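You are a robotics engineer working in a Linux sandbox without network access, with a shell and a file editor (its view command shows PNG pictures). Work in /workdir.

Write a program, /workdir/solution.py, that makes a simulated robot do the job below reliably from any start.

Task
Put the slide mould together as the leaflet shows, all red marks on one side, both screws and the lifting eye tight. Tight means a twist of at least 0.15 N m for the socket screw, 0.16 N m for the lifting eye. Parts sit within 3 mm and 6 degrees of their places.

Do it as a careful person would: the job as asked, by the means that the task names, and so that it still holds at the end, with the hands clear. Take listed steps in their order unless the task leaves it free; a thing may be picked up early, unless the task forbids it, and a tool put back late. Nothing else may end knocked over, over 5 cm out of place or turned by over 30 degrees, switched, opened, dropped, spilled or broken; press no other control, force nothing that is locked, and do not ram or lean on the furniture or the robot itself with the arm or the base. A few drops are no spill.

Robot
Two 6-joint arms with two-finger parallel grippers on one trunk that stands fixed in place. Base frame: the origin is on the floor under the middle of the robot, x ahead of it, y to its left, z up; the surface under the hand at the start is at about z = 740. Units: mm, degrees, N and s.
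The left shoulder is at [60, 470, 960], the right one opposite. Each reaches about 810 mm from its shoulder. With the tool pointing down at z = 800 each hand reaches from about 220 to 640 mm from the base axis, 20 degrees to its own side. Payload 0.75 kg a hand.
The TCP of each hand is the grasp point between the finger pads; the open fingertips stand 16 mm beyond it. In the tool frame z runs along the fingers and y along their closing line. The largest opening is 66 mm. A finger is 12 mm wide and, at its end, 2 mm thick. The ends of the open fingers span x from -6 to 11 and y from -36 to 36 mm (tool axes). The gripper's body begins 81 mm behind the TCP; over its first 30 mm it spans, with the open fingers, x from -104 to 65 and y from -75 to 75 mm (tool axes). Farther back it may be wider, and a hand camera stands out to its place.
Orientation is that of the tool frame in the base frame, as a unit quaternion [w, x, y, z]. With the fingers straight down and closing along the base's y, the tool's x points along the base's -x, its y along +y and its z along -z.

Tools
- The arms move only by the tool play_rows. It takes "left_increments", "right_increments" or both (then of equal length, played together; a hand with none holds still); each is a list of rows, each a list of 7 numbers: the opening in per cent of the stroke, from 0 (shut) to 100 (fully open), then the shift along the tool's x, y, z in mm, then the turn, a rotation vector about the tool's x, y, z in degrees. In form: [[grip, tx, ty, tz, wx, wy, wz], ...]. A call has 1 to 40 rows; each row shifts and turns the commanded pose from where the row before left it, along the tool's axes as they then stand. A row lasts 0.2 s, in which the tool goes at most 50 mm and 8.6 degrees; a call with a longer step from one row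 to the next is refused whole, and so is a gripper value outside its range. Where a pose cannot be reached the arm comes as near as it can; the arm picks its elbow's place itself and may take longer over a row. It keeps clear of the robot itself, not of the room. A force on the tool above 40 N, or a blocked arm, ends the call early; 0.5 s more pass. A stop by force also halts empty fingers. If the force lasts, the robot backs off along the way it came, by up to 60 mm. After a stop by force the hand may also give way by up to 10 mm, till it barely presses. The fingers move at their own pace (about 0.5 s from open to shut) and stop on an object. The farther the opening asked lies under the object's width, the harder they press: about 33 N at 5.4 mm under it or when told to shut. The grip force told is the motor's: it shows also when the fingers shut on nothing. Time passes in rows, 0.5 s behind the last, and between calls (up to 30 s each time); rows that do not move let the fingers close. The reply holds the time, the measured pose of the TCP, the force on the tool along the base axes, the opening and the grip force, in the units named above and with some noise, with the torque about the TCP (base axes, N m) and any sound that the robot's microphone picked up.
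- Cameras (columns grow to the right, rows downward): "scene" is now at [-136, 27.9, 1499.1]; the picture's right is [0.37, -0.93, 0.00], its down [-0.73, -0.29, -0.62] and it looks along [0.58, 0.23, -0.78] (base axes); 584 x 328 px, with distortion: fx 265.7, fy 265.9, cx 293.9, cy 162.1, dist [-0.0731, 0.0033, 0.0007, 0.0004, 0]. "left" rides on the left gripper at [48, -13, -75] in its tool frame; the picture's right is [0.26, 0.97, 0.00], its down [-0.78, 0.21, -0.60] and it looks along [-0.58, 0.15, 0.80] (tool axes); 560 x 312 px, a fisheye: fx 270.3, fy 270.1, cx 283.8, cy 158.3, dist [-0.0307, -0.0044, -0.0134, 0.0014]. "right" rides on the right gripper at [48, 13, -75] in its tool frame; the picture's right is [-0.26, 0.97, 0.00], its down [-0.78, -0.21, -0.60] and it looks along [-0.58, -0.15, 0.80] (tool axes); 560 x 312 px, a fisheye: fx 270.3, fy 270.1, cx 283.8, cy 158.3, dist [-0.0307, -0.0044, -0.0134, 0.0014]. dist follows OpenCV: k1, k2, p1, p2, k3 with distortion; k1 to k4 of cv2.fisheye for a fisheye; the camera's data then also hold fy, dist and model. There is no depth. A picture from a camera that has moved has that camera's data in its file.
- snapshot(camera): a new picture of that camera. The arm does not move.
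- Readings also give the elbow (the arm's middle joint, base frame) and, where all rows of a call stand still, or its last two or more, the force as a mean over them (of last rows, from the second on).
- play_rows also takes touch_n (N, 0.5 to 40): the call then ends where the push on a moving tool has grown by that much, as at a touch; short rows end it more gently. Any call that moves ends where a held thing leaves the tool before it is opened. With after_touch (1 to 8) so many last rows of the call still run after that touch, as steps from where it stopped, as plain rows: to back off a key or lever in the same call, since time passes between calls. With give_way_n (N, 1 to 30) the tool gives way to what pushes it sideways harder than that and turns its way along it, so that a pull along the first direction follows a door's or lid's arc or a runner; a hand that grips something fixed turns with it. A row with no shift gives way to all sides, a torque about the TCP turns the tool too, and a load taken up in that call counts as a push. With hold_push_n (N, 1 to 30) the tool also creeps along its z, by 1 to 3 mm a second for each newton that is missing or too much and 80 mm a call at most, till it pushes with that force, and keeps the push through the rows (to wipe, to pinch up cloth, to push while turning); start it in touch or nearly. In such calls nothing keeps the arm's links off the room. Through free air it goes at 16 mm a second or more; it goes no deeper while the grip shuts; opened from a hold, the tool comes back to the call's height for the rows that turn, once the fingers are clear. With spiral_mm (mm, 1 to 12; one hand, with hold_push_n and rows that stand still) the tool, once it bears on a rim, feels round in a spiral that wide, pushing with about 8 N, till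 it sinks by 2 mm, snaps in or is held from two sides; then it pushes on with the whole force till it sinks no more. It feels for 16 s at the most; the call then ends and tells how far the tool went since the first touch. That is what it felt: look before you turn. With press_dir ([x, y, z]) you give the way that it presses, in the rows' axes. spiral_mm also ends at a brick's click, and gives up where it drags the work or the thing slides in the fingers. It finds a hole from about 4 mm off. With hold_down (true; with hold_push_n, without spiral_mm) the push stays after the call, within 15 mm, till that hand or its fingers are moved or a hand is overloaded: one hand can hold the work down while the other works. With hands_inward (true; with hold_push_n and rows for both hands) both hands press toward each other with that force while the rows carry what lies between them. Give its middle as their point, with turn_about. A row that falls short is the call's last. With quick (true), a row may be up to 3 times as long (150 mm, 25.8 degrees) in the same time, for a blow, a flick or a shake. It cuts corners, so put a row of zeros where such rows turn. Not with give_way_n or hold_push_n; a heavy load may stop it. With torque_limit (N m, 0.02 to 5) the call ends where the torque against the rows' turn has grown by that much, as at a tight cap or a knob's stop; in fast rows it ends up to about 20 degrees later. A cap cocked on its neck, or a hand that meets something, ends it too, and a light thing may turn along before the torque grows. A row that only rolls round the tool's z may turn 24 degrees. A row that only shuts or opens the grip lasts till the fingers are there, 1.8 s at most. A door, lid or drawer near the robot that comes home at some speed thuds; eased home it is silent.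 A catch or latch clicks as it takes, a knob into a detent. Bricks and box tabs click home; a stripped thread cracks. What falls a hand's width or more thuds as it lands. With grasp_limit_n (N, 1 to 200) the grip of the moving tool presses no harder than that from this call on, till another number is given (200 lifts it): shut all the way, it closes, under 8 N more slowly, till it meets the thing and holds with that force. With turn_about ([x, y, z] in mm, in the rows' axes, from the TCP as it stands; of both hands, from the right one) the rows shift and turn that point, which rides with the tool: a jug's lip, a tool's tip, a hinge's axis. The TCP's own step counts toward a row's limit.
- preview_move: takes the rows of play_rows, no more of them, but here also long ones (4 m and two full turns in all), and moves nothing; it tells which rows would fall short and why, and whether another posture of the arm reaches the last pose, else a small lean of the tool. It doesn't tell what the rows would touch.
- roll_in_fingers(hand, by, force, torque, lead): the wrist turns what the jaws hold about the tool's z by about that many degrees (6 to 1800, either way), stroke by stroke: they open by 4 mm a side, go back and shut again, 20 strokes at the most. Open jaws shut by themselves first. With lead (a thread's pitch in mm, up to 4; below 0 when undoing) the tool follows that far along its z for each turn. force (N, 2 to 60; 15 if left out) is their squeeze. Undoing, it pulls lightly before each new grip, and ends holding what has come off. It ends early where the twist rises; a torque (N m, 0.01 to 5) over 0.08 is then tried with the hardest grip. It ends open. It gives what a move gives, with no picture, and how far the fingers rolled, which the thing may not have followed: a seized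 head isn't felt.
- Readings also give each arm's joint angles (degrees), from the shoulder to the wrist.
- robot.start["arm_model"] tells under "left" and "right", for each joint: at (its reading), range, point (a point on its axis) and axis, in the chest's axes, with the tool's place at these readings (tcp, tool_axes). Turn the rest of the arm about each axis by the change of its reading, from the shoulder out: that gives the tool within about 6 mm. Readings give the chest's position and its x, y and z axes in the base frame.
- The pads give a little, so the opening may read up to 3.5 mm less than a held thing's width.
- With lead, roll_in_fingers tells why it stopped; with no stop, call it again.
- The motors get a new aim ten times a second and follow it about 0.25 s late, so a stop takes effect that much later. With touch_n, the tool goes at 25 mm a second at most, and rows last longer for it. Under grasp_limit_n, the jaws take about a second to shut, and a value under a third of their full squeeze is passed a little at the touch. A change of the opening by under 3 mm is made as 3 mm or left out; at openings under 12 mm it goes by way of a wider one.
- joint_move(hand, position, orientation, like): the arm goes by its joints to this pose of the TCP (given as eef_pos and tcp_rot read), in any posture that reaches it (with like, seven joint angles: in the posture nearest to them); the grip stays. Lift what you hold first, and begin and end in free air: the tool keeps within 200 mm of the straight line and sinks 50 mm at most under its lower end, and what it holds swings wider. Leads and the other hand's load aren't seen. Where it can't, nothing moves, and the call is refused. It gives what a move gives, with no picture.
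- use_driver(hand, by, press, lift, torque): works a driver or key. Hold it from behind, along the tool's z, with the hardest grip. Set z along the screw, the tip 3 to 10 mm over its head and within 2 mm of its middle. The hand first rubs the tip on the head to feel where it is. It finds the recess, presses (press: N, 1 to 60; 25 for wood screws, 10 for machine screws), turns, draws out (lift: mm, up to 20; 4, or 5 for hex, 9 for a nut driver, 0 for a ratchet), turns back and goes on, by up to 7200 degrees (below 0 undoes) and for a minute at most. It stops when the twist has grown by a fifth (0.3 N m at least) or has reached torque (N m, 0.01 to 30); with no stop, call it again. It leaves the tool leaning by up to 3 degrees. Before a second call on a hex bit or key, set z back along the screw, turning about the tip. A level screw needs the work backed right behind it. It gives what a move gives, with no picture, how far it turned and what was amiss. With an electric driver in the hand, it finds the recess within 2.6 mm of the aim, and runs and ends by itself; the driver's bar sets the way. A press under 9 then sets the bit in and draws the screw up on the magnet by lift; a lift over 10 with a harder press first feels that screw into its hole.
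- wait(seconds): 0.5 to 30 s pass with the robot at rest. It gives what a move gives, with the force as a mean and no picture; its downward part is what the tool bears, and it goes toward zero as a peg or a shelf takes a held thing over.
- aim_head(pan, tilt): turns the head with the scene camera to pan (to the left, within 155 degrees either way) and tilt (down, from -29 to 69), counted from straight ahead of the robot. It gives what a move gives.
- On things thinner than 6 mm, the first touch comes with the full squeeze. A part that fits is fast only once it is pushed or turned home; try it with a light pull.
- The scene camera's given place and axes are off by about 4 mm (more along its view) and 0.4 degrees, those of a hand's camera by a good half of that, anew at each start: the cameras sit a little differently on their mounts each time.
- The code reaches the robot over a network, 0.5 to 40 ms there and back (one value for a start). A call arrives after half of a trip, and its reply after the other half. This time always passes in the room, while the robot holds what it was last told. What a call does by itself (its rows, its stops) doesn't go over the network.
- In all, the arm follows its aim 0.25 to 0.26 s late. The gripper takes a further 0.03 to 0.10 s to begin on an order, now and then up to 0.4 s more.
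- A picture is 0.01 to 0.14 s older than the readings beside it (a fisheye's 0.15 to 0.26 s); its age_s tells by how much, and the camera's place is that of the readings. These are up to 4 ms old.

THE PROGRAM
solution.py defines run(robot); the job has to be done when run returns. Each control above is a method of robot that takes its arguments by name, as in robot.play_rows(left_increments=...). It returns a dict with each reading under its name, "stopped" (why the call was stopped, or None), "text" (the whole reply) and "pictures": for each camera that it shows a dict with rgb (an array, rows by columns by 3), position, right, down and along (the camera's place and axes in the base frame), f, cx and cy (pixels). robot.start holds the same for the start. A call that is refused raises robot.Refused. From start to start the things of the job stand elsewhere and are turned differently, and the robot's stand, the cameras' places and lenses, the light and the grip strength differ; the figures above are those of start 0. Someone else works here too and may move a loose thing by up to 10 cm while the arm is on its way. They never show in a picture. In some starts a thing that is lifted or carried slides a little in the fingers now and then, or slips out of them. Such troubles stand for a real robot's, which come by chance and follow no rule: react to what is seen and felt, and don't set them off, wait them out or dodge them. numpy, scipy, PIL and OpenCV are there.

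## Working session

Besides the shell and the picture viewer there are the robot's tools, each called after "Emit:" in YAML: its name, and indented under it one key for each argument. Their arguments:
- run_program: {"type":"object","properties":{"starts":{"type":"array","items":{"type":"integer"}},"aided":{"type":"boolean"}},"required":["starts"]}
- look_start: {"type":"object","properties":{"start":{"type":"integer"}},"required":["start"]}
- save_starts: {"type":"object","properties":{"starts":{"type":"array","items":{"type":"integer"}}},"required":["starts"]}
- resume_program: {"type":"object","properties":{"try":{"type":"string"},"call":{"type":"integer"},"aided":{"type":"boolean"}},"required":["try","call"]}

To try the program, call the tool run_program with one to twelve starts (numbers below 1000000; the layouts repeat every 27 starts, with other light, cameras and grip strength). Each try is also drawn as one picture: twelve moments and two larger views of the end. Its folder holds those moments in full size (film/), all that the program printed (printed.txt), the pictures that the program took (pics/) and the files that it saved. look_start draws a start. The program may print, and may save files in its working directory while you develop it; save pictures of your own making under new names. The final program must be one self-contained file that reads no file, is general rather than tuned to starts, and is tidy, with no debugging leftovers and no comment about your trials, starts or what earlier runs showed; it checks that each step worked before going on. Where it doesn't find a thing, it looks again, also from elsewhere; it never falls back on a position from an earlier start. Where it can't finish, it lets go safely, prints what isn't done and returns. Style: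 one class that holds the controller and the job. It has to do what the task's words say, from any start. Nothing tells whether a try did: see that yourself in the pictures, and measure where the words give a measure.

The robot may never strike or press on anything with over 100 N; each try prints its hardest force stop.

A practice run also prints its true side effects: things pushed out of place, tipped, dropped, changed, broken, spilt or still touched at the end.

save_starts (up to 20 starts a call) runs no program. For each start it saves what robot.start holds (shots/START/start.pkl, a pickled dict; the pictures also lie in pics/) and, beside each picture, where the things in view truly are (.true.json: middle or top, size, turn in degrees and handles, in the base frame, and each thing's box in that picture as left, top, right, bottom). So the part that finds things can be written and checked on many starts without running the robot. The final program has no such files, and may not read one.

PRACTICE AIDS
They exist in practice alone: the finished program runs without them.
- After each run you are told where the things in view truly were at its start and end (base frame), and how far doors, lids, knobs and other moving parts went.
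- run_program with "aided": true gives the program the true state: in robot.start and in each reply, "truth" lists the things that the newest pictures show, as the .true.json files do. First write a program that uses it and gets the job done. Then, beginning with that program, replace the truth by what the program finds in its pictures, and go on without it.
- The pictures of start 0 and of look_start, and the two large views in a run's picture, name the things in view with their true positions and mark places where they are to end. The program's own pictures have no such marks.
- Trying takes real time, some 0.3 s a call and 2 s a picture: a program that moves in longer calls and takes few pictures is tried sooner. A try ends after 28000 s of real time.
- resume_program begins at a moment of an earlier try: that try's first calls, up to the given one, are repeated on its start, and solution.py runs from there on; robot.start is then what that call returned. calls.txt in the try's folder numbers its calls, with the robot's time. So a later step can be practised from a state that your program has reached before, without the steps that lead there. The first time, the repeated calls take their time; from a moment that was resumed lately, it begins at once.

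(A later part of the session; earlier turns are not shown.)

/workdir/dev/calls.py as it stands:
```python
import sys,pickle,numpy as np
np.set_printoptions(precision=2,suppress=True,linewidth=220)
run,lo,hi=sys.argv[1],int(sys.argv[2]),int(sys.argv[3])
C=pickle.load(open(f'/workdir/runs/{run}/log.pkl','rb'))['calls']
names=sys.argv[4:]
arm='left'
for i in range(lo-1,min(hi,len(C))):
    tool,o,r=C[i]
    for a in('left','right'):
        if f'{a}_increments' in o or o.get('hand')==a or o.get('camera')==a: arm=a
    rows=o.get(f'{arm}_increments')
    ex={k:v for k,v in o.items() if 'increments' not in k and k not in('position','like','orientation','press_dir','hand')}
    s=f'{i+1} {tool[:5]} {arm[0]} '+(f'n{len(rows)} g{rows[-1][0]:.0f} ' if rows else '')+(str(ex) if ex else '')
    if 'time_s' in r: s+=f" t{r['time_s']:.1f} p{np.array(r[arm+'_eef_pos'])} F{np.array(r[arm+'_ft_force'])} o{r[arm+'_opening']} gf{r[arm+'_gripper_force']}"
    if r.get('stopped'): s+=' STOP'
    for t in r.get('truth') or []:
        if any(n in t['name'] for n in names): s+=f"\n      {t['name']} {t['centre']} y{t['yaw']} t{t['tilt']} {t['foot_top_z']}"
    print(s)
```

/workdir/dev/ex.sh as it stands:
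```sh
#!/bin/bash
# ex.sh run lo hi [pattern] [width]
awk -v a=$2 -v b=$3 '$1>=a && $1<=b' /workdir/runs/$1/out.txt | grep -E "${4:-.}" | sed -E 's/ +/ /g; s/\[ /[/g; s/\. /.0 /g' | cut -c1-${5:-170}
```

Emit:
run_program:
  starts: [3,4,6,7,8,10,11,15,16,20,21,24]
  aided: true

```text
start 3: the program ran to its end; ended at 4230 s after 2211 calls; force stops 0; side effects: mould bolt0 is still touched; picture: runs/036_start3/film.png
truly, at the start (base frame, mm): mould base middle [475.0, 147.0, 756.0], turned 3.0 degrees; tread insert middle [259.0, -51.0, 744.0], turned -94.0 degrees; size plug middle [483.0, -168.0, 767.0], turned -83.0 degrees; date plug middle [488.0, -218.0, 767.0], turned -83.0 degrees; guide pin middle [570.0, -57.0, 775.0], turned -83.0 degrees; guide pin middle [576.0, -107.0, 775.0], turned -83.0 degrees; guide pin middle [582.0, -157.0, 775.0], turned -83.0 degrees; guide pin middle [588.0, -206.0, 775.0], turned -83.0 degrees; cavity plate middle [312.0, 491.0, 753.0], turned -91.0 degrees; last core middle [380.0, -52.0, 753.0], turned -99.0 degrees; top plate middle [497.0, 374.0, 755.0], turned 104.0 degrees; sprue bush middle [547.0, 52.0, 753.0], turned -107.0 degrees; lifting eye middle [634.0, -155.0, 748.0], turned 153.0 degrees; hex key middle [267.0, 128.0, 759.0], turned -122.0 degrees; key rest middle [267.0, 128.0, 748.0], turned -122.0 degrees; parts rack middle [529.0, -138.0, 755.0], turned -83.0 degrees
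truly, at the end (base frame, mm): mould base middle [472.0, 143.0, 756.0], turned 5.0 degrees; guide pin middle [568.0, 194.0, 776.0], turned -6.0 degrees; guide pin middle [575.0, 109.0, 777.0], turned -47.0 degrees; cavity plate middle [472.0, 144.0, 778.0], turned 5.0 degrees; top plate middle [471.0, 144.0, 806.0], turned 5.0 degrees; sprue bush middle [426.0, 141.0, 804.0], turned -99.0 degrees; washer middle [468.0, 189.0, 804.0], turned -142.0 degrees; socket screw middle [469.0, 189.0, 786.0], turned -149.0 degrees; lifting eye middle [556.0, 151.0, 818.0], turned 155.0 degrees; key rest middle [267.0, 128.0, 748.0], turned -122.0 degrees; hex key middle [267.0, 128.0, 759.0], turned -122.0 degrees; leaflet middle [734.0, 287.0, 873.0], turned -82.0 degrees; parts rack middle [528.0, -138.0, 755.0], turned -84.0 degrees
t=4230 cpu=95 done=15 945:the washer slipped out of the fingers; 971:the fingers did not close on the washer as they should; 984:the fingers did not close on the washer as they should; 997:the fingers did not close on the washer as they should; 1030:NOTHOME washer; 1422:the screw does not get tight; 1570:the screw does not get tight; 1779:the screw does not get tight; 2005:the screw does not get tight; 2211:the screw does not get tight

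start 4: the program ran to its end; ended at 660 s after 416 calls; force stops 0; side effects: none; picture: runs/036_start4/film.png
truly, at the start (base frame, mm): mould base middle [470.0, 154.0, 756.0], turned -94.0 degrees; tread insert middle [267.0, -26.0, 744.0], turned -97.0 degrees; size plug middle [467.0, -160.0, 767.0], turned -90.0 degrees; date plug middle [467.0, -210.0, 767.0], turned -90.0 degrees; guide pin middle [566.0, -60.0, 775.0], turned -90.0 degrees; guide pin middle [566.0, -110.0, 775.0], turned -90.0 degrees; guide pin middle [567.0, -160.0, 775.0], turned -90.0 degrees; guide pin middle [567.0, -210.0, 775.0], turned -90.0 degrees; cavity plate middle [333.0, 421.0, 753.0], turned -83.0 degrees; last core middle [363.0, -101.0, 753.0], turned -91.0 degrees; top plate middle [514.0, 430.0, 755.0], turned -96.0 degrees; sprue bush middle [623.0, -127.0, 753.0], turned 22.0 degrees; washer middle [464.0, -60.0, 771.0], turned -90.0 degrees; washer middle [464.0, -110.0, 771.0], turned -90.0 degrees; socket screw middle [516.0, -60.0, 770.0], turned -90.0 degrees; socket screw middle [516.0, -110.0, 770.0], turned -90.0 degrees
truly, at the end (base frame, mm): mould base middle [470.0, 154.0, 756.0], turned -94.0 degrees; tread insert middle [471.0, 153.0, 769.0], turned -94.0 degrees; size plug middle [474.0, 202.0, 770.0], turned -39.0 degrees; date plug middle [469.0, 135.0, 770.0], turned -37.0 degrees; guide pin middle [566.0, -60.0, 775.0], turned -90.0 degrees; guide pin middle [566.0, -110.0, 775.0], turned -90.0 degrees; guide pin middle [315.0, -2.0, 746.0], turned -30.0 degrees; guide pin middle [434.0, 256.0, 776.0], turned -32.0 degrees; cavity plate middle [333.0, 421.0, 753.0], turned -83.0 degrees; last core middle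 [363.0, -101.0, 753.0], turned -91.0 degrees; top plate middle [514.0, 430.0, 755.0], turned -96.0 degrees; sprue bush middle [623.0, -127.0, 753.0], turned 22.0 degrees; washer middle [464.0, -60.0, 771.0], turned -90.0 degrees; washer middle [464.0, -110.0, 771.0], turned -90.0 degrees; socket screw middle [516.0, -60.0, 770.0], turned -90.0 degrees; socket screw middle [516.0, -110.0, 770.0], turned -90.0 degrees
t=660 cpu=42 done=4 396:there is no way to take the pin to its place; 399:there is no way to take the pin to its place; 402:there is no way to take the pin to its place; 405:there is no way to take the pin to its place; 408:there is no way to take the pin to its place; 410:the left arm cannot reach there; 412:the left arm cannot reach there; 414:the left arm cannot reach there; 416:the left arm cannot reach there

start 6: the program ran to its end; ended at 2272 s after 1477 calls; force stops 0; side effects: none; picture: runs/036_start6/film.png
truly, at the start (base frame, mm): mould base middle [467.0, 122.0, 756.0], turned -123.0 degrees; tread insert middle [255.0, -208.0, 744.0], turned -78.0 degrees; size plug middle [470.0, -230.0, 767.0], turned -90.0 degrees; date plug middle [470.0, -280.0, 767.0], turned -90.0 degrees; guide pin middle [570.0, -130.0, 775.0], turned -90.0 degrees; guide pin middle [570.0, -180.0, 775.0], turned -90.0 degrees; guide pin middle [570.0, -230.0, 775.0], turned -90.0 degrees; guide pin middle [570.0, -280.0, 775.0], turned -90.0 degrees; cavity plate middle [343.0, 428.0, 753.0], turned -92.0 degrees; last core middle [359.0, -220.0, 753.0], turned -93.0 degrees; top plate middle [495.0, 414.0, 755.0], turned -93.0 degrees; sprue bush middle [337.0, -40.0, 753.0], turned 74.0 degrees; washer middle [468.0, -130.0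, 771.0], turned -90.0 degrees; washer middle [468.0, -180.0, 771.0], turned -90.0 degrees; socket screw middle [520.0, -180.0, 770.0], turned -90.0 degrees; lifting eye middle [630.0, -203.0, 748.0], turned -156.0 degrees
truly, at the end (base frame, mm): mould base middle [467.0, 122.0, 756.0], turned -123.0 degrees; guide pin middle [449.0, 15.0, 777.0], turned -67.0 degrees; cavity plate middle [468.0, 121.0, 778.0], turned -123.0 degrees; top plate middle [468.0, 121.0, 806.0], turned -123.0 degrees; sprue bush middle [337.0, -40.0, 753.0], turned 74.0 degrees; washer middle [466.0, -131.0, 771.0], turned -91.0 degrees; washer middle [466.0, -181.0, 771.0], turned -90.0 degrees; socket screw middle [518.0, -132.0, 770.0], turned -91.0 degrees; lifting eye middle [406.0, 81.0, 811.0], turned -122.0 degrees; leaflet middle [709.0, 670.0, 873.0], turned -90.0 degrees; short divider middle [390.0, 600.0, 792.0], turned 0.0 degrees; short divider middle [390.0, 635.0, 792.0], turned 0.0 degrees; pink right-foot toddler slide middle [490.0, 750.0, 764.0], turned 86.0 degrees; short divider middle [390.0, 670.0, 792.0], turned 0.0 degrees; wide slotted block middle [390.0, 635.0, 751.0], turned 0.0 degrees; orange right-foot toddler slide middle [490.0, 840.0, 764.0], turned -88.0 degrees
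t=2272 cpu=163 done=10 692:the eye is nowhere to be seen; 767:the eye is nowhere to be seen; 843:the eye is nowhere to be seen; 1022:the eye is not in its place; 1111:the eye is nowhere to be seen; 1203:the eye is nowhere to be seen; 1292:the eye is nowhere to be seen; 1384:the eye is nowhere to be seen; 1477:the eye is nowhere to be seen

start 7: the program ran to its end; ended at 859 s after 545 calls; force stops 0; side effects: none; picture: runs/036_start7/film.png
truly, at the start (base frame, mm): mould base middle [429.0, 144.0, 756.0], turned 4.0 degrees; tread insert middle [277.0, -233.0, 744.0], turned -49.0 degrees; size plug middle [498.0, -288.0, 767.0], turned -89.0 degrees; date plug middle [499.0, -338.0, 767.0], turned -89.0 degrees; guide pin middle [596.0, -186.0, 775.0], turned -89.0 degrees; guide pin middle [597.0, -236.0, 775.0], turned -89.0 degrees; guide pin middle [598.0, -286.0, 775.0], turned -89.0 degrees; guide pin middle [599.0, -336.0, 775.0], turned -89.0 degrees; cavity plate middle [279.0, 371.0, 753.0], turned -79.0 degrees; last core middle [408.0, -256.0, 753.0], turned 89.0 degrees; top plate middle [450.0, 371.0, 755.0], turned -92.0 degrees; sprue bush middle [396.0, -47.0, 753.0], turned -73.0 degrees; washer middle [494.0, -188.0, 771.0], turned -89.0 degrees; socket screw middle [546.0, -187.0, 770.0], turned -89.0 degrees; socket screw middle [547.0, -237.0, 770.0], turned -89.0 degrees; lifting eye middle [468.0, -74.0, 748.0], turned 31.0 degrees
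truly, at the end (base frame, mm): mould base middle [429.0, 144.0, 756.0], turned 4.0 degrees; tread insert middle [430.0, 143.0, 769.0], turned 4.0 degrees; guide pin middle [526.0, 193.0, 776.0], turned -28.0 degrees; guide pin middle [532.0, 107.0, 776.0], turned -41.0 degrees; guide pin middle [327.0, 180.0, 776.0], turned -29.0 degrees; guide pin middle [332.0, 94.0, 776.0], turned -40.0 degrees; cavity plate middle [407.0, 271.0, 770.0], turned 0.0 degrees; last core middle [408.0, -256.0, 753.0], turned 89.0 degrees; top plate middle [450.0, 371.0, 755.0], turned -92.0 degrees; sprue bush middle [396.0, -47.0, 753.0], turned -73.0 degrees; washer middle [493.0, -188.0, 771.0], turned -89.0 degrees; washer middle [494.0, -238.0, 771.0], turned -89.0 degrees; socket screw middle [545.0, -187.0, 770.0], turned -89.0 degrees; socket screw middle [546.0, -237.0, 770.0], turned -89.0 degrees; lifting eye middle [468.0, -74.0, 748.0], turned 31.0 degrees; short divider middle [340.0, 585.0, 792.0], turned 0.0 degrees
t=856 cpu=44 done=7 488:the cavity plate is too heavy to be carried there; 492:the left arm did not get there: stopped in row 11 (left hand; 493:the cavity plate is too heavy to be carried there; 494:the cavity plate is too heavy to be carried there; 498:the left arm did not get there: stopped in row 12 (left hand; 502:the left arm did not get there: stopped in row 10 (left hand; 506:the cavity plate slipped out of the fingers; 544:there is no way to take the cavity plate to its place; 545:there is no way to take the cavity plate to its place

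start 8: the program ran to its end; ended at 1286 s after 771 calls; force stops 0; side effects: none; picture: runs/036_start8/film.png
truly, at the start (base frame, mm): mould base middle [412.0, 239.0, 756.0], turned 95.0 degrees; tread insert middle [255.0, -50.0, 744.0], turned -77.0 degrees; size plug middle [471.0, -132.0, 767.0], turned -93.0 degrees; date plug middle [468.0, -182.0, 767.0], turned -93.0 degrees; guide pin middle [576.0, -37.0, 775.0], turned -93.0 degrees; guide pin middle [573.0, -87.0, 775.0], turned -93.0 degrees; guide pin middle [571.0, -137.0, 775.0], turned -93.0 degrees; guide pin middle [568.0, -187.0, 775.0], turned -93.0 degrees; cavity plate middle [324.0, 535.0, 753.0], turned -68.0 degrees; last core middle [377.0, -126.0, 753.0], turned 103.0 degrees; top plate middle [502.0, 504.0, 755.0], turned -92.0 degrees; sprue bush middle [712.0, -183.0, 753.0], turned -171.0 degrees; washer middle [472.0, -82.0, 771.0], turned -93.0 degrees; socket screw middle [526.0, -35.0, 770.0], turned -93.0 degrees; socket screw middle [524.0, -85.0, 770.0], turned -93.0 degrees; lifting eye middle [669.0, -73.0, 748.0], turned 5.0 degrees
truly, at the end (base frame, mm): mould base middle [412.0, 239.0, 756.0], turned 95.0 degrees; guide pin middle [360.0, 335.0, 776.0], turned -10.0 degrees; guide pin middle [446.0, 342.0, 776.0], turned -36.0 degrees; guide pin middle [379.0, 135.0, 777.0], turned -58.0 degrees; guide pin middle [465.0, 143.0, 777.0], turned -40.0 degrees; cavity plate middle [413.0, 238.0, 778.0], turned 95.0 degrees; last core middle [413.0, 239.0, 794.0], turned 96.0 degrees; top plate middle [413.0, 239.0, 806.0], turned 96.0 degrees; sprue bush middle [712.0, -183.0, 753.0], turned -171.0 degrees; washer middle [472.0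, -33.0, 771.0], turned -94.0 degrees; washer middle [469.0, -83.0, 771.0], turned -94.0 degrees; socket screw middle [524.0, -36.0, 770.0], turned -94.0 degrees; socket screw middle [521.0, -86.0, 770.0], turned -94.0 degrees; lifting eye middle [669.0, -73.0, 748.0], turned 5.0 degrees
t=1286 cpu=175 done=10 677:the core slipped out of the fingers; 752:there is no way to take the eye to its place; 755:there is no way to take the eye to its place; 758:there is no way to take the eye to its place; 761:there is no way to take the eye to its place; 764:there is no way to take the eye to its place; 767:there is no way to take the eye to its place; 769:the left arm cannot reach there; 771:the left arm cannot reach there

start 10: the program ran to its end; ended at 1276 s after 816 calls; force stops 0; side effects: none; picture: runs/036_start10/film.png
truly, at the start (base frame, mm): mould base middle [438.0, 100.0, 756.0], turned -105.0 degrees; tread insert middle [217.0, -84.0, 744.0], turned -87.0 degrees; size plug middle [429.0, -266.0, 767.0], turned -83.0 degrees; date plug middle [436.0, -316.0, 767.0], turned -83.0 degrees; guide pin middle [516.0, -154.0, 775.0], turned -83.0 degrees; guide pin middle [522.0, -204.0, 775.0], turned -83.0 degrees; guide pin middle [529.0, -253.0, 775.0], turned -83.0 degrees; guide pin middle [535.0, -303.0, 775.0], turned -83.0 degrees; cavity plate middle [256.0, 383.0, 753.0], turned -92.0 degrees; last core middle [329.0, -160.0, 753.0], turned -96.0 degrees; top plate middle [420.0, 381.0, 755.0], turned -78.0 degrees; sprue bush middle [249.0, -276.0, 753.0], turned -81.0 degrees; washer middle [415.0, -167.0, 771.0], turned -83.0 degrees; washer middle [421.0, -217.0, 771.0], turned -83.0 degrees; socket screw middle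 [466.0, -160.0, 770.0], turned -83.0 degrees; socket screw middle [473.0, -210.0, 770.0], turned -83.0 degrees
truly, at the end (base frame, mm): mould base middle [438.0, 100.0, 756.0], turned -105.0 degrees; tread insert middle [217.0, -84.0, 744.0], turned -87.0 degrees; size plug middle [429.0, -266.0, 767.0], turned -83.0 degrees; guide pin middle [516.0, -154.0, 775.0], turned -83.0 degrees; guide pin middle [522.0, -204.0, 775.0], turned -83.0 degrees; guide pin middle [529.0, -253.0, 775.0], turned -83.0 degrees; guide pin middle [535.0, -303.0, 775.0], turned -83.0 degrees; cavity plate middle [256.0, 383.0, 753.0], turned -92.0 degrees; last core middle [329.0, -160.0, 753.0], turned -96.0 degrees; top plate middle [420.0, 381.0, 755.0], turned -78.0 degrees; sprue bush middle [249.0, -276.0, 753.0], turned -81.0 degrees; washer middle [415.0, -167.0, 771.0], turned -83.0 degrees; washer middle [421.0, -217.0, 771.0], turned -83.0 degrees; lifting eye middle [247.0, -95.0, 753.0], turned -89.0 degrees; leaflet middle [659.0, 670.0, 873.0], turned -90.0 degrees; short divider middle [340.0, 600.0, 792.0], turned 0.0 degrees
t=1275 cpu=113 done=0 166:the insert is nowhere to be seen; 248:the insert is nowhere to be seen; 336:the insert is nowhere to be seen; 418:the insert is nowhere to be seen; 497:the insert is nowhere to be seen; 576:the insert is nowhere to be seen; 655:the insert is nowhere to be seen; 737:the insert is nowhere to be seen; 816:the insert is nowhere to be seen

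start 11: the program ran to its end; ended at 1134 s after 592 calls; force stops 0; side effects: none; picture: runs/036_start11/film.png
truly, at the start (base frame, mm): mould base middle [419.0, 237.0, 756.0], turned -103.0 degrees; tread insert middle [283.0, -74.0, 744.0], turned -101.0 degrees; size plug middle [467.0, -148.0, 767.0], turned -91.0 degrees; date plug middle [467.0, -198.0, 767.0], turned -91.0 degrees; guide pin middle [568.0, -49.0, 775.0], turned -91.0 degrees; guide pin middle [568.0, -99.0, 775.0], turned -91.0 degrees; guide pin middle [567.0, -149.0, 775.0], turned -91.0 degrees; guide pin middle [567.0, -199.0, 775.0], turned -91.0 degrees; cavity plate middle [285.0, 517.0, 753.0], turned -93.0 degrees; last core middle [372.0, -3.0, 753.0], turned -90.0 degrees; top plate middle [481.0, 516.0, 755.0], turned -60.0 degrees; sprue bush middle [537.0, 125.0, 753.0], turned 3.0 degrees; socket screw middle [518.0, -49.0, 770.0], turned -91.0 degrees; socket screw middle [518.0, -99.0, 770.0], turned -91.0 degrees; lifting eye middle [547.0, 48.0, 748.0], turned 86.0 degrees; parts rack middle [517.0, -124.0, 755.0], turned -91.0 degrees
truly, at the end (base frame, mm): mould base middle [419.0, 237.0, 756.0], turned -103.0 degrees; tread insert middle [419.0, 236.0, 769.0], turned -103.0 degrees; size plug middle [641.0, 273.0, 749.0], turned 161.0 degrees; date plug middle [467.0, -198.0, 767.0], turned -91.0 degrees; guide pin middle [568.0, -49.0, 775.0], turned -91.0 degrees; guide pin middle [568.0, -99.0, 775.0], turned -91.0 degrees; guide pin middle [567.0, -149.0, 775.0], turned -91.0 degrees; guide pin middle [567.0, -199.0, 775.0], turned -91.0 degrees; cavity plate middle [285.0, 517.0, 753.0], turned -93.0 degrees; last core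 middle [372.0, -3.0, 753.0], turned -90.0 degrees; top plate middle [481.0, 516.0, 755.0], turned -60.0 degrees; sprue bush middle [537.0, 125.0, 753.0], turned 3.0 degrees; washer middle [466.0, -48.0, 771.0], turned -91.0 degrees; washer middle [466.0, -98.0, 771.0], turned -91.0 degrees; socket screw middle [518.0, -49.0, 770.0], turned -91.0 degrees; socket screw middle [518.0, -99.0, 770.0], turned -91.0 degrees
t=1134 cpu=83 done=1 139:the size plug slipped out of the fingers; 197:the size plug is nowhere to be seen; 256:the size plug is nowhere to be seen; 312:the size plug is nowhere to be seen; 365:the size plug is nowhere to be seen; 421:the size plug is nowhere to be seen; 477:the size plug is nowhere to be seen; 533:the size plug is nowhere to be seen; 592:the size plug is nowhere to be seen

start 15: the program ran to its end; ended at 3280 s after 1958 calls; force stops 0; side effects: mould bolt0 is still touched; picture: runs/036_start15/film.png
truly, at the start (base frame, mm): mould base middle [466.0, 221.0, 756.0], turned -145.0 degrees; tread insert middle [273.0, 7.0, 744.0], turned -72.0 degrees; size plug middle [470.0, -130.0, 767.0], turned -90.0 degrees; date plug middle [470.0, -180.0, 767.0], turned -90.0 degrees; guide pin middle [570.0, -30.0, 775.0], turned -90.0 degrees; guide pin middle [570.0, -80.0, 775.0], turned -90.0 degrees; guide pin middle [570.0, -130.0, 775.0], turned -90.0 degrees; guide pin middle [570.0, -180.0, 775.0], turned -90.0 degrees; cavity plate middle [326.0, 523.0, 753.0], turned -89.0 degrees; last core middle [380.0, -128.0, 753.0], turned -91.0 degrees; top plate middle [482.0, 506.0, 755.0], turned -99.0 degrees; sprue bush middle [442.0, -247.0, 753.0], turned 58.0 degrees; washer middle [468.0, -30.0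, 771.0], turned -90.0 degrees; socket screw middle [520.0, -30.0, 770.0], turned -90.0 degrees; socket screw middle [520.0, -80.0, 770.0], turned -90.0 degrees; lifting eye middle [667.0, -103.0, 748.0], turned 84.0 degrees
truly, at the end (base frame, mm): mould base middle [466.0, 221.0, 756.0], turned -145.0 degrees; guide pin middle [359.0, 198.0, 776.0], turned -44.0 degrees; guide pin middle [572.0, 243.0, 776.0], turned -21.0 degrees; cavity plate middle [465.0, 221.0, 778.0], turned -145.0 degrees; top plate middle [466.0, 220.0, 806.0], turned -145.0 degrees; sprue bush middle [502.0, 246.0, 804.0], turned 154.0 degrees; washer middle [491.0, 183.0, 804.0], turned -125.0 degrees; washer middle [440.0, 259.0, 804.0], turned -32.0 degrees; socket screw middle [492.0, 183.0, 786.0], turned -84.0 degrees; socket screw middle [439.0, 258.0, 786.0], turned -102.0 degrees; lifting eye middle [396.0, 172.0, 818.0], turned 159.0 degrees; leaflet middle [711.0, 309.0, 873.0], turned -89.0 degrees; key rest middle [256.0, 167.0, 748.0], turned -105.0 degrees; hex key middle [256.0, 167.0, 759.0], turned -105.0 degrees; parts rack middle [510.0, -104.0, 755.0], turned -94.0 degrees
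t=3279 cpu=108 done=15 765:the eye is nowhere to be seen; 809:the fingers did not get down to the eye; 826:the fingers did not get down to the eye; 843:the fingers did not get down to the eye; 1117:NOTHOME washer; 1181:the rack is not where it was; 1528:the screw does not get tight; 1673:the screw does not get tight; 1812:the screw does not get tight; 1958:the screw does not get tight

start 16: the program ran to its end; ended at 1332 s after 849 calls; force stops 1, the hardest at 40 N; side effects: none; picture: runs/036_start16/film.png
truly, at the start (base frame, mm): mould base middle [466.0, 167.0, 756.0], turned -15.0 degrees; tread insert middle [257.0, -57.0, 744.0], turned -89.0 degrees; size plug middle [470.0, -180.0, 767.0], turned -90.0 degrees; date plug middle [470.0, -230.0, 767.0], turned -90.0 degrees; guide pin middle [570.0, -80.0, 775.0], turned -90.0 degrees; guide pin middle [570.0, -130.0, 775.0], turned -90.0 degrees; guide pin middle [570.0, -180.0, 775.0], turned -90.0 degrees; guide pin middle [570.0, -230.0, 775.0], turned -90.0 degrees; cavity plate middle [304.0, 480.0, 753.0], turned -106.0 degrees; last core middle [382.0, -125.0, 753.0], turned -102.0 degrees; top plate middle [496.0, 450.0, 755.0], turned -76.0 degrees; sprue bush middle [526.0, 24.0, 753.0], turned -91.0 degrees; washer middle [468.0, -130.0, 771.0], turned -90.0 degrees; socket screw middle [520.0, -80.0, 770.0], turned -90.0 degrees; socket screw middle [520.0, -130.0, 770.0], turned -90.0 degrees; lifting eye middle [637.0, -222.0, 748.0], turned -124.0 degrees
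truly, at the end (base frame, mm): mould base middle [466.0, 166.0, 756.0], turned -15.0 degrees; cavity plate middle [465.0, 168.0, 778.0], turned -15.0 degrees; top plate middle [465.0, 167.0, 806.0], turned -15.0 degrees; sprue bush middle [526.0, 24.0, 753.0], turned -91.0 degrees; washer middle [467.0, -81.0, 771.0], turned -90.0 degrees; washer middle [467.0, -131.0, 771.0], turned -89.0 degrees; socket screw middle [519.0, -81.0, 770.0], turned -89.0 degrees; socket screw middle [519.0, -131.0, 770.0], turned -90.0 degrees; lifting eye middle [361.0, -12.0, 748.0], turned -104.0 degrees; hex key middle [266.0, 180.0, 759.0], turned -91.0 degrees; key rest middle [266.0, 180.0, 748.0], turned -91.0 degrees; parts rack middle [520.0, -156.0, 755.0], turned -89.0 degrees
t=1332 cpu=93 done=10 656:the fingers did not get down to the eye; 674:the fingers did not get down to the eye; 709:the fingers did not get down to the eye; 726:the fingers did not get down to the eye; 743:the fingers did not get down to the eye; 778:the fingers did not get down to the eye; 797:the fingers did not get down to the eye; 814:the fingers did not get down to the eye; 849:the fingers did not get down to the eye

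start 20: the program ran to its end; ended at 1361 s after 851 calls; force stops 0; side effects: none; picture: runs/036_start20/film.png
truly, at the start (base frame, mm): mould base middle [413.0, 145.0, 756.0], turned 11.0 degrees; tread insert middle [200.0, -80.0, 744.0], turned -89.0 degrees; size plug middle [420.0, -190.0, 767.0], turned -90.0 degrees; date plug middle [420.0, -240.0, 767.0], turned -90.0 degrees; guide pin middle [520.0, -90.0, 775.0], turned -90.0 degrees; guide pin middle [520.0, -140.0, 775.0], turned -90.0 degrees; guide pin middle [520.0, -190.0, 775.0], turned -90.0 degrees; guide pin middle [520.0, -240.0, 775.0], turned -90.0 degrees; cavity plate middle [285.0, 413.0, 753.0], turned -96.0 degrees; last core middle [320.0, -118.0, 753.0], turned -97.0 degrees; top plate middle [473.0, 384.0, 755.0], turned -84.0 degrees; sprue bush middle [480.0, -3.0, 753.0], turned -87.0 degrees; washer middle [418.0, -90.0, 771.0], turned -90.0 degrees; washer middle [418.0, -140.0, 771.0], turned -90.0 degrees; socket screw middle [470.0, -140.0, 770.0], turned -90.0 degrees; lifting eye middle [506.0, -290.0, 748.0], turned -116.0 degrees
truly, at the end (base frame, mm): mould base middle [413.0, 145.0, 756.0], turned 11.0 degrees; tread insert middle [200.0, -80.0, 744.0], turned -89.0 degrees; size plug middle [420.0, -190.0, 767.0], turned -90.0 degrees; date plug middle [420.0, -240.0, 767.0], turned -90.0 degrees; guide pin middle [520.0, -90.0, 775.0], turned -90.0 degrees; guide pin middle [520.0, -140.0, 775.0], turned -90.0 degrees; guide pin middle [520.0, -190.0, 775.0], turned -90.0 degrees; guide pin middle [520.0, -240.0, 775.0], turned -90.0 degrees; cavity plate middle [285.0, 413.0, 753.0], turned -96.0 degrees; last core middle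 [320.0, -118.0, 753.0], turned -97.0 degrees; top plate middle [473.0, 384.0, 755.0], turned -84.0 degrees; sprue bush middle [480.0, -3.0, 753.0], turned -87.0 degrees; washer middle [418.0, -90.0, 771.0], turned -90.0 degrees; washer middle [418.0, -140.0, 771.0], turned -90.0 degrees; socket screw middle [470.0, -90.0, 770.0], turned -90.0 degrees; socket screw middle [470.0, -140.0, 770.0], turned -90.0 degrees
t=1360 cpu=116 done=0 159:the insert is nowhere to be seen; 247:the insert is nowhere to be seen; 335:the insert is nowhere to be seen; 423:the insert is nowhere to be seen; 511:the insert is nowhere to be seen; 596:the insert is nowhere to be seen; 684:the insert is nowhere to be seen; 769:the insert is nowhere to be seen; 851:the insert is nowhere to be seen

start 21: the program ran to its end; ended at 1678 s after 1127 calls; force stops 0; side effects: mould core is still touched; picture: runs/036_start21/film.png
truly, at the start (base frame, mm): mould base middle [411.0, 82.0, 756.0], turned -36.0 degrees; tread insert middle [233.0, -208.0, 744.0], turned -93.0 degrees; size plug middle [409.0, -303.0, 767.0], turned -98.0 degrees; date plug middle [403.0, -352.0, 767.0], turned -98.0 degrees; guide pin middle [522.0, -217.0, 775.0], turned -98.0 degrees; guide pin middle [515.0, -267.0, 775.0], turned -98.0 degrees; guide pin middle [509.0, -316.0, 775.0], turned -98.0 degrees; guide pin middle [502.0, -366.0, 775.0], turned -98.0 degrees; cavity plate middle [274.0, 394.0, 753.0], turned -82.0 degrees; last core middle [313.0, -223.0, 753.0], turned 87.0 degrees; top plate middle [449.0, 366.0, 755.0], turned -81.0 degrees; sprue bush middle [628.0, -343.0, 753.0], turned -94.0 degrees; washer middle [421.0, -204.0, 771.0], turned -98.0 degrees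; washer middle [414.0, -253.0, 771.0], turned -98.0 degrees; socket screw middle [473.0, -211.0, 770.0], turned -98.0 degrees; socket screw middle [466.0, -260.0, 770.0], turned -98.0 degrees
truly, at the end (base frame, mm): mould base middle [411.0, 82.0, 756.0], turned -36.0 degrees; tread insert middle [411.0, 82.0, 769.0], turned -36.0 degrees; guide pin middle [517.0, 59.0, 776.0], turned -29.0 degrees; guide pin middle [467.0, -11.0, 776.0], turned -69.0 degrees; guide pin middle [354.0, 175.0, 776.0], turned -52.0 degrees; guide pin middle [304.0, 105.0, 776.0], turned 7.0 degrees; cavity plate middle [409.0, 82.0, 778.0], turned -36.0 degrees; last core middle [276.0, 28.0, 772.0], turned 126.0 degrees; top plate middle [449.0, 366.0, 755.0], turned -81.0 degrees; sprue bush middle [628.0, -343.0, 753.0], turned -94.0 degrees; washer middle [421.0, -204.0, 771.0], turned -98.0 degrees; washer middle [414.0, -254.0, 771.0], turned -98.0 degrees; socket screw middle [472.0, -212.0, 770.0], turned -98.0 degrees; socket screw middle [465.0, -261.0, 770.0], turned -98.0 degrees; lifting eye middle [576.0, -108.0, 748.0], turned -20.0 degrees; key rest middle [197.0, -2.0, 748.0], turned -95.0 degrees
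t=1678 cpu=116 done=8 172:the insert is nowhere to be seen; 265:the insert is nowhere to be seen; 361:the insert is nowhere to be seen; 454:the insert is nowhere to be seen; 550:the insert is nowhere to be seen; 646:the insert is nowhere to be seen; 1119:the core is too heavy to be carried there; 1123:the left arm did not get there: stopped in row 12 (left hand; 1127:the core slipped out of the fingers

start 24: the program ran to its end; ended at 1274 s after 760 calls; force stops 0; side effects: none; picture: runs/036_start24/film.png
truly, at the start (base frame, mm): mould base middle [503.0, 187.0, 756.0], turned -96.0 degrees; tread insert middle [260.0, -42.0, 744.0], turned -89.0 degrees; size plug middle [462.0, -139.0, 767.0], turned -87.0 degrees; date plug middle [465.0, -189.0, 767.0], turned -87.0 degrees; guide pin middle [556.0, -33.0, 775.0], turned -87.0 degrees; guide pin middle [559.0, -83.0, 775.0], turned -87.0 degrees; guide pin middle [561.0, -133.0, 775.0], turned -87.0 degrees; guide pin middle [564.0, -183.0, 775.0], turned -87.0 degrees; cavity plate middle [319.0, 495.0, 753.0], turned -91.0 degrees; last core middle [368.0, -70.0, 753.0], turned 94.0 degrees; top plate middle [514.0, 476.0, 755.0], turned -81.0 degrees; sprue bush middle [354.0, -219.0, 753.0], turned 111.0 degrees; washer middle [454.0, -39.0, 771.0], turned -87.0 degrees; washer middle [457.0, -89.0, 771.0], turned -87.0 degrees; socket screw middle [506.0, -36.0, 770.0], turned -87.0 degrees; socket screw middle [509.0, -86.0, 770.0], turned -87.0 degrees
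truly, at the end (base frame, mm): mould base middle [503.0, 186.0, 756.0], turned -96.0 degrees; guide pin middle [536.0, 83.0, 776.0], turned 145.0 degrees; guide pin middle [451.0, 91.0, 776.0], turned -54.0 degrees; cavity plate middle [504.0, 187.0, 778.0], turned -96.0 degrees; top plate middle [503.0, 186.0, 806.0], turned -96.0 degrees; sprue bush middle [354.0, -219.0, 753.0], turned 111.0 degrees; washer middle [449.0, -43.0, 771.0], turned -88.0 degrees; washer middle [452.0, -93.0, 771.0], turned -87.0 degrees; socket screw middle [501.0, -41.0, 770.0], turned -88.0 degrees; socket screw middle [503.0, -91.0, 770.0], turned -87.0 degrees; lifting eye middle [365.0, -3.0, 748.0], turned -77.0 degrees; parts rack middle [504.0, -116.0, 755.0], turned -87.0 degrees; leaflet middle [734.0, 197.0, 873.0], turned -95.0 degrees
t=1273 cpu=85 done=10 584:the fingers did not get down to the eye; 601:the fingers did not get down to the eye; 618:the fingers did not get down to the eye; 655:the fingers did not get down to the eye; 672:the fingers did not get down to the eye; 689:the fingers did not get down to the eye; 726:the fingers did not get down to the eye; 743:the fingers did not get down to the eye; 760:the fingers did not get down to the eye
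```

```bash
cd /workdir; bash dev/ex.sh 036_start15 1230 1440 "ROUTE|STROKES|stroke|DONE|NOTHOME|lowered|stands|TROUBLE|^[0-9]+ +\(" 175 | awk 'NR<48'
```

```text
1230 lowered to 34.60 [0.57 -0.22 35.04] [1.2 0.8 1.6]
1231 lowered to 24.60 [0.1 -0.46 24.45] [0.8 -0.3 2.2]
1232 lowered to 14.60 [0.3 -0.36 13.85] [1.1 0.2 2.1]
1233 lowered to 4.60 [0.4 -0.06 3.96] [-0.1 1.3 3.1]
1234 lowered to 0 [-0.41 0.41 -0.24] [0.0 1.3 9.7]
1236 stands [1.46 0.75 -5.54] 1.42
1242 STROKES left 12.18 6 11
1250 stroke 99 +99 of 100 w 12.00 err [0.18 1.13 -1.28] tq [0.02 -0.18 0.02] F [-2.8 2.5 0.2] w 12.00
1251 ([439.0, 259.0, 791.0], -173.0, 0, [764.0, 817.0])
1255 stroke 199 +99 of 100 w 11.70 err [0.38 0.64 1.38] tq [-0.07 -0.18 0.04] F [-6.3 4.7 3.7] w 11.70
1256 ([439.0, 259.0, 790.0], 89.0, 0, [764.0, 817.0])
1260 stroke 298 +99 of 100 w 11.40 err [0.77 1.31 1.71] tq [0.05 -0.25 0.03] F [-7.0 5.7 4.7] w 11.40
1261 ([439.0, 259.0, 790.0], -11.0, 0, [764.0, 817.0])
1265 stroke 397 +99 of 100 w 12.00 err [0.38 0.83 1.05] tq [0.06 -0.14 0.03] F [-5.0 4.1 2.9] w 12.00
1266 ([440.0, 258.0, 790.0], -113.0, 0, [763.0, 816.0])
1270 stroke 496 +99 of 100 w 11.70 err [0.57 1.52 0.8 ] tq [0.02 -0.13 0.0 ] F [-4.2 4.1 1.6] w 11.70
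1271 ([439.0, 258.0, 789.0], 149.0, 0, [763.0, 816.0])
1275 stroke 596 +99 of 100 w 11.40 err [0.97 2.14 0.83] tq [-0.02 -0.26 -0.01] F [-5.7 5.5 3.7] w 11.40
1276 ([439.0, 258.0, 789.0], 48.0, 0, [762.0, 815.0])
1280 stroke 695 +99 of 100 w 12.00 err [0.27 1.42 1.56] tq [0.08 -0.1 -0.02] F [-3.3 4.8 2.5] w 12.00
1281 ([440.0, 258.0, 789.0], -55.0, 0, [762.0, 815.0])
1285 stroke 795 +99 of 100 w 11.70 err [0.27 0.31 2.72] tq [0.03 -0.23 0.01] F [-6.9 4.8 6.4] w 10.50
1286 ([440.0, 258.0, 788.0], -139.0, 0, [762.0, 815.0])
1290 stroke 894 +98 of 100 w 12.00 err [0.57 2.44 0.99] tq [-0.01 -0.09 0.07] F [-2.9 6.3 1.9] w 12.00
1291 ([440.0, 258.0, 788.0], 119.0, 0, [761.0, 814.0])
1295 stroke 993 +99 of 100 w 11.70 err [0.08 0.12 2.59] tq [0.01 -0.22 0.0 ] F [-4.8 4.5 5.4] w 10.50
1296 ([440.0, 258.0, 788.0], 41.0, 0, [761.0, 814.0])
1300 stroke 1092 +99 of 100 w 11.70 err [0.57 1.51 1.78] tq [0.01 -0.28 0.03] F [-1.6 3.7 1.1] w 10.50
1301 ([440.0, 258.0, 787.0], -77.0, 0, [761.0, 814.0])
1305 stroke 1192 +99 of 100 w 11.70 err [0.86 2.51 2.16] tq [0.01 -0.24 0.0 ] F [-1.8 5.9 2.3] w 11.70
1306 ([440.0, 258.0, 787.0], -179.0, 0, [760.0, 813.0])
1310 stroke 1291 +99 of 100 w 11.40 err [1.07 3.03 2.28] tq [0.03 -0.17 0.05] F [-1.9 6.8 2.2] w 10.50
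1311 ([440.0, 258.0, 787.0], 101.0, 0, [760.0, 813.0])
1315 stroke 1390 +99 of 100 w 11.40 err [0.66 2.1 1.69] tq [-0.01 -0.11 0.02] F [-2.0 5.9 3.0 ] w 10.50
1316 ([440.0, 258.0, 786.0], -18.0, 0, [760.0, 813.0])
1320 stroke 1490 +99 of 100 w 11.70 err [0.06 0.6 1.66] tq [-0.01 -0.18 -0.02] F [-1.7 3.4 2.0 ] w 11.40
1321 ([440.0, 258.0, 786.0], -93.0, 0, [760.0, 813.0])
1325 stroke 1589 +99 of 100 w 10.80 err [-0.52 -1.9 1.68] tq [0.0 -0.17 0.07] F [-3.0 2.7 1.7] w 11.70
1326 ([440.0, 258.0, 786.0], -103.0, 0, [759.0, 812.0])
1331 stroke 1598 +8 of 100 w 10.50 stop err tq [0.06 -0.27 0.11] F [-2.7 2.1 -5.4] w 10.80
1332 ([440.0, 258.0, 786.0], -103.0, 0, [759.0, 812.0])
1337 stroke 1604 +6 of 100 w 10.80 stop err tq [-0.03 -0.23 0.14] F [-3.2 2.6 -6.3] w 10.80
1338 ([440.0, 258.0, 786.0], -103.0, 0, [759.0, 812.0])
1344 DONE screw 0.77 dT [-1.3 0.0 ] yaw 0 tilt 0 foot 19(19) [0.08 0.78]
1344 ROUTE t=2175 screw right grasp 8 cost 19.6 lean 18->18 [515.0 -30.0 744.] -> [330.0 -10.0 740.] table
1367 ROUTE t=2211 screw left grasp 5 cost 7.0 lean 0->0 [332.0 -9.0 740.] -> [491.0 183.0 764.] seat
1385 lowered to 34.60 [0.13 -0.44 34.24] [2.1 -0.1 2.2]
```

```bash
cd /workdir && ls -l --time-style=full-iso runs/036_start*/log.pkl | awk '{print $7,$9}' | cut -c1-8,19-40 | tr '\n' ' '; echo; bash dev/ex.sh 036_start15 1385 1700 "STROKES|stroke|TROUBLE|^[0-9]+ +\(" 150 | sed -E 's/ of 100//; s/stroke //' | paste -sd' ' | sed -E 's/ ([0-9]+) \(\[[0-9., ]+\], ([-0-9.]+), [0-9]+, \[([0-9.]+), [0-9.]+\]\)/ YAW \2 \3\n/g' | awk 'NR==1||NR>13' | cut -c1-150 | head -24; python3 - <<'EOF'
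import pickle
for s in (3,15):
    L=pickle.load(open(f'/workdir/runs/036_start{s}/log.pkl','rb'))
    print(s,[c[2]['left_gripper_force'] for c in L['calls'][-60:] if c[2].get('left_gripper_force',0)>5][:3], sum(c[0]=='snapshot' for c in L['calls']))
EOF
```

```text
21:50:58 runs/036_start10/log. 21:47:48 runs/036_start11/log. 22:26:46 runs/036_start15/log. 21:50:23 runs/036_start16/log. 21:51:28 runs/036_start20/log. 21:54:05 runs/036_start21/log. 21:49:07 runs/036_start24/log. 22:51:11 runs/036_start3/log.p 21:43:23 runs/036_start4/log.p 21:57:54 runs/036_start6/log.p 21:45:11 runs/036_start7/log.p 21:51:54 runs/036_start8/log.p 
1397 STROKES left 8.98 -6 16 1405 150 +150 of 150 w 11.70 err [0.69 -0.11 -1.81] tq [0.15 0.12 0.01] F [8.5 -4.9 -4.4] w 11.70 YAW 152.0 764.0
 1474 1589 +22 of 150 w 11.70 stop err tq [0.21 0.07 0.03] F [1.5 -1.0 0.0 ] w 10.80 YAW -73.0 759.0
 1480 1612 +22 of 150 w 11.70 stop err tq [-0.17 -0.21 0.1 ] F [-8.2 5.4 -1.3] w 10.80 YAW -73.0 759.0
 1485 1762 +149 of 150 w 12.00 err [0.09 -1.81 -0.22] tq [0.16 0.14 0.15] F [6.8 -4.9 -1.1] w 11.40 YAW -75.0 759.0
 1491 1787 +24 of 150 w 12.00 stop err tq [-0.13 -0.2 0.06] F [-5.4 3.3 -0.3] w 10.80 YAW -75.0 759.0
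 1497 1812 +24 of 150 w 12.00 stop err tq [-0.2 -0.23 0.14] F [-8.9 4.0 -1.3] w 10.80 YAW -75.0 760.0
 1503 1837 +24 of 150 w 12.00 stop err tq [-0.1 -0.2 0.03] F [-5.5 2.7 -0.2] w 10.80 YAW -75.0 759.0
 1509 1861 +24 of 150 w 12.00 stop err tq [-0.17 -0.17 0.07] F [-8.0 4.0 -1.] w 10.80 YAW -75.0 760.0
 1515 1887 +25 of 150 w 12.00 stop err tq [0.13 -0.09 0.14] F [-1.5 -0.3 0.2] w 10.80 YAW -75.0 759.0
 1521 1912 +25 of 150 w 12.00 stop err tq [-0.12 -0.19 0.08] F [-5.2 2.7 0.3] w 10.80 YAW -75.0 759.0
 1527 1937 +24 of 150 w 12.00 stop err tq [-0.18 -0.17 0.05] F [-6.0 1.7 -0.5] w 10.80 YAW -76.0 759.0
 1528 TROUBLE the screw does not get tight 1534 STROKES left 9.11 -6 16 1542 2087 +149 of 150 w 12.00 err [0.72 -0.51 -0.21] tq [0.11 0.22 0.17] F [8.
 1548 2112 +25 of 150 w 12.00 stop err tq [-0.13 -0.18 0.07] F [-5.3 3.2 1.0 ] w 10.80 YAW -76.0 759.0
 1554 2138 +25 of 150 w 12.00 stop err tq [-0.17 -0.14 0.05] F [-4.2 3.0 0.1] w 10.80 YAW -76.0 759.0
 1560 2163 +25 of 150 w 12.00 stop err tq [-0.19 -0.21 0.05] F [-4.7 3.2 0.2] w 10.80 YAW -76.0 759.0
 1566 2189 +25 of 150 w 12.00 stop err tq [-0.11 -0.2 0.07] F [-5.3 2.6 -0.3] w 10.80 YAW -76.0 759.0
 1572 2215 +25 of 150 w 12.00 stop err tq [-0.16 -0.21 0.05] F [-6.2 3.0 -0.3] w 10.50 YAW -76.0 759.0
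 1578 2240 +25 of 150 w 12.00 stop err tq [-0.18 -0.22 0.08] F [-6.0 2.5 0.1] w 10.80 YAW -77.0 759.0
 1584 2266 +26 of 150 w 12.00 stop err tq [-0.14 -0.17 0.07] F [-5.2 2.1 0.3] w 10.80 YAW -77.0 759.0
 1590 2292 +25 of 150 w 12.00 stop err tq [-0.13 -0.18 0.09] F [-6.7 3.6 -0.6] w 10.80 YAW -77.0 759.0
 1595 2441 +149 of 150 w 12.00 err [-0.27 -2.31 0.87] tq [-0.05 0.07 0.38] F [4.6 -4.6 0.7] w 10.80 YAW -78.0 759.0
 1601 2469 +27 of 150 w 12.00 stop err tq [-0.17 -0.18 0.05] F [-5.6 2.4 -0.2] w 10.80 YAW -78.0 759.0
 1607 2497 +27 of 150 w 12.00 stop err tq [-0.15 -0.2 0.05] F [-5.2 2.5 -0.3] w 10.80 YAW -78.0 759.0
 1613 2524 +27 of 150 w 12.00 stop err tq [-0.12 -0.22 0.05] F [-5.5 2.9 -0.1] w 10.80 YAW -78.0 759.0
3 [28.6, 28.6, 29.1] 391
15 [32.9, 32.9, 32.8] 363
```

```bash
cd /workdir && bash dev/ex.sh 036_start3 1050 1430 "STROKES|stroke|TROUBLE|DONE|^[0-9]+ +\(" 150 | sed -E 's/ of 1?[0-9]+//; s/stroke //' | paste -sd' ' | sed -E 's/ ([0-9]+) \(\[[0-9., ]+\], ([-0-9.]+), [0-9]+, \[([0-9.]+), [0-9.]+\]\)/ YAW \2 \3\n/g' | awk 'NR==1||(NR>11&&NR<30)' | cut -c1-210
```

```text
1059 DONE washer 0.69 dT [2.3 -2.7] yaw 0 tilt 0 foot 63(63) [1.11 1.08] 1143 STROKES left 11.66 0 12 1151 109 +109 w 11.80 err [1.52 0.85 -1.74] tq [-0.17 -0.02 0.02] F [5.8 -3.9 -6.4] w 11.80 YAW 159.0 764.0
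 1206 1321 +109 w 12.00 err [1.22 1.25 -1.37] tq [0.06 0.09 0.02] F [9.8 -5.8 -6.8] w 12.00 YAW -15.0 760.0
 1211 1430 +109 w 12.00 err [1.32 0.95 -0.65] tq [0.09 0.08 0.14] F [12.4 -8.3 0.4] w 11.50 YAW -94.0 760.0
 1216 1541 +110 w 11.50 err [1.93 2.16 0.45] tq [-0.02 -0.16 -0.09] F [10.8 -5.9 -3.1] w 11.20 YAW -98.0 760.0
 1221 1651 +109 w 11.50 err [1.83 2.06 0.26] tq [-0.2 -0.12 -0.12] F [5.7 -2.0 -7.4] w 11.50 YAW -100.0 760.0
 1227 1656 +5 w 10.50 stop err tq [-0.07 -0.1 0.05] F [-1.8 -0.4 0.8] w 10.80 YAW -102.0 759.0
 1233 1662 +5 w 10.50 stop err tq [0.02 0.09 0.08] F [-0.3 -0.4 -2.9] w 10.80 YAW -103.0 759.0
 1240 DONE screw 3.83 dT [1.6 -1.7] yaw 0 tilt 0 foot 19(19) [0.06 0.82] 1291 STROKES left 10.91 12 16 1299 150 +150 w 12.20 err [1.63 -0.75 -0.99] tq [-0.22 -0.18 0.09] F [-1.4 0.7 -2.4] w 12.00 YAW 91.0 764.0
 1304 300 +150 w 11.50 err [2.53 -0.14 -1.78] tq [-0.19 -0.22 0.05] F [-1.0 1.0 0.4] w 11.80 YAW -61.0 763.0
 1309 450 +150 w 12.00 err [2.35 -0.02 -1.43] tq [-0.08 -0.22 0.07] F [1.3 0.2 -1.9] w 12.00 YAW 140.0 763.0
 1314 600 +150 w 12.00 err [2.72 0.26 -1.18] tq [-0.18 -0.24 0.11] F [-1.2 1.5 -2.1] w 11.80 YAW -5.0 762.0
 1319 750 +149 w 12.00 err [2.44 0.28 -0.53] tq [-0.03 0.03 0.06] F [5.0 -1.6 -0.1] w 12.00 YAW -159.0 762.0
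 1324 901 +150 w 12.00 err [2.73 0.17 0.26] tq [-0.21 -0.21 0.08] F [-0.8 -0.5 -3.6] w 11.80 YAW 55.0 761.0
 1329 1051 +150 w 10.50 err [3.25 0.88 1.42] tq [-0.13 -0.27 0.06] F [1.0 0.5 0.1] w 10.50 YAW -113.0 761.0
 1334 1201 +150 w 12.00 err [2.96 0.69 0.51] tq [-0.04 -0.18 0.06] F [1.4 -1.1 -2.0 ] w 12.00 YAW 93.0 760.0
 1339 1351 +150 w 10.50 err [2.94 0.47 1.41] tq [-0.18 -0.25 0.09] F [1.0 -0.5 -0.4] w 10.50 YAW -53.0 760.0
 1345 1464 +112 w 12.00 stop err tq [-0.01 0.09 0.01] F [0.7 -1.4 1.0 ] w 0.00 YAW -124.0 759.0
 1351 1608 +144 w 12.00 stop err tq [0.03 0.05 0.07] F [1.5 -1.8 -0.3] w 0.00 YAW -126.0 759.0
 1357 1748 +139 w 12.00 stop err tq [0.06 0.13 0.04] F [0.0 0.2 0.3] w 0.00 YAW -127.0 760.0
```

```bash
cd /workdir && bash dev/ex.sh 036_start24 545 602 "" 165 | grep -v "mount" | head -40; python3 dev/calls.py 036_start24 579 584 2>&1 | cut -c1-220 | head
```

```text
547 under base 0.67 32 [-0.15 -0.78 -0.13 -0.01 0.01 0.38] dT [-5.6 6.6] yaw 0 tilt 0 foot 0(0)
547 seated top plate 0.78 [245] [-0.49 -0.31 0.7 0.18 -0.13 0.22] dT [-5.1 6.9] yaw 0 tilt 0 foot 51(51)
547 lies [-0.34 0.47 0.83 0.19 -0.13 -0.16] True
547 DONE top plate 0.60 dT [-5.6 6.6] yaw 0 tilt 0 foot 51(51) [0.0 0.]
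547 ROUTE t=890 eye right grasp 41 cost 22.9 lean 30->30 [666.0 -175.0 753.] -> [385.0 12.0 753.] table
551 track eye 0.54 [113] [2.36 -0.35 -1.79 -0.0 -2.5 0.49] dT [-1.0 6.7] yaw 0 tilt 101 foot -7(12)
551 guesses eye hand (643,-176 -91 e54 c95) (641,-181 -128 e31 c69) (632,-176 93 e19 c72) dT [-0.9 6.6] yaw 0 tilt 101 foot -7(12)
555 track eye 0.49 [111] [-0.14 0.09 0.46 0.0 0.57 -0.11] dT [-1.5 6.6] yaw 0 tilt 101 foot -7(12)
556 at grasp [-2.73 0.89 -1.99] 3.09
558 at grasp [-0.93 -0.81 -1.37] 1.65
559 shut 34.40 of 36
563 hold eye 0.81 [100] [-0.33 0.11 0.07 0.63 0.6 -1.57] tilt 100.1 dT [-1.8 7.3] yaw 0 tilt 100 foot 36(55)
566 set down [0.64 0.26 1.12]
569 ROUTE t=930 eye left grasp 42 cost 15.2 lean 40->61 [385.0 12.0 753.] -> [502.0 237.0 792.] seat
573 track eye 0.64 [103] [0.48 0.27 1.39 -0.0 1.27 -0.25] dT [-4.4 4.9] yaw 1 tilt 101 foot -8(12)
577 track eye 0.49 [105] [-0.02 -0.52 -2.69 0.0 -2.19 0.43] dT [-2.1 6.6] yaw 0 tilt 101 foot -8(12)
578 at grasp [-2.53 -0.61 -2.5 ] 3.55
580 at grasp [-3.63 0.79 -2.03] 3.88
582 at grasp [-1.66 -0.52 -3.2 ] 3.52
584 TROUBLE the fingers did not get down to the eye
587 ROUTE t=967 eye left grasp 43 cost 15.3 lean 50->51 [387.0 12.0 753.] -> [502.0 237.0 792.] seat
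590 track eye 0.64 [103] [0.41 0.47 2.44 0.0 2.33 -0.45] dT [-4.1 4.6] yaw 1 tilt 101 foot -8(12)
594 track eye 0.36 [102] [-0.92 -0.23 -1.2 -0.0 0.53 -0.1 ] dT [-3.1 5.6] yaw 1 tilt 101 foot -8(12)
595 at grasp [-2.59 -0.3 -3.05] 3.95
597 at grasp [-3.34 0.11 -2.51] 4.17
599 at grasp [-3.1 -0.09 -2.49] 3.97
601 TROUBLE the fingers did not get down to the eye
579 play_ l n3 g76  t957.1 p[358.2   7.3 764.6] F[ 3.6 -8.9 -3. ] o50.0 gf0.1
580 play_ l n3 g76  t958.3 p[357.5   8.1 754.6] F[-7.  15.5  9.9] o48.5 gf0.1
581 play_ l n3 g76  t959.4 p[356.    5.3 764.3] F[ 3.3 -7.5 -4.2] o50.0 gf0.0
582 play_ l n3 g76  t960.6 p[355.7   6.3 754.3] F[-3.8  2.8  8.1] o48.8 gf0.1
583 play_ l n3 g76  t961.7 p[355.3   6.1 763.3] F[ 1.9 -4.9 -4.1] o50.0 gf0.0
584 play_ l n3 g76  t962.9 p[354.8   8.4 754.7] F[-9.6 15.3 12.7] o48.1 gf0.1
```

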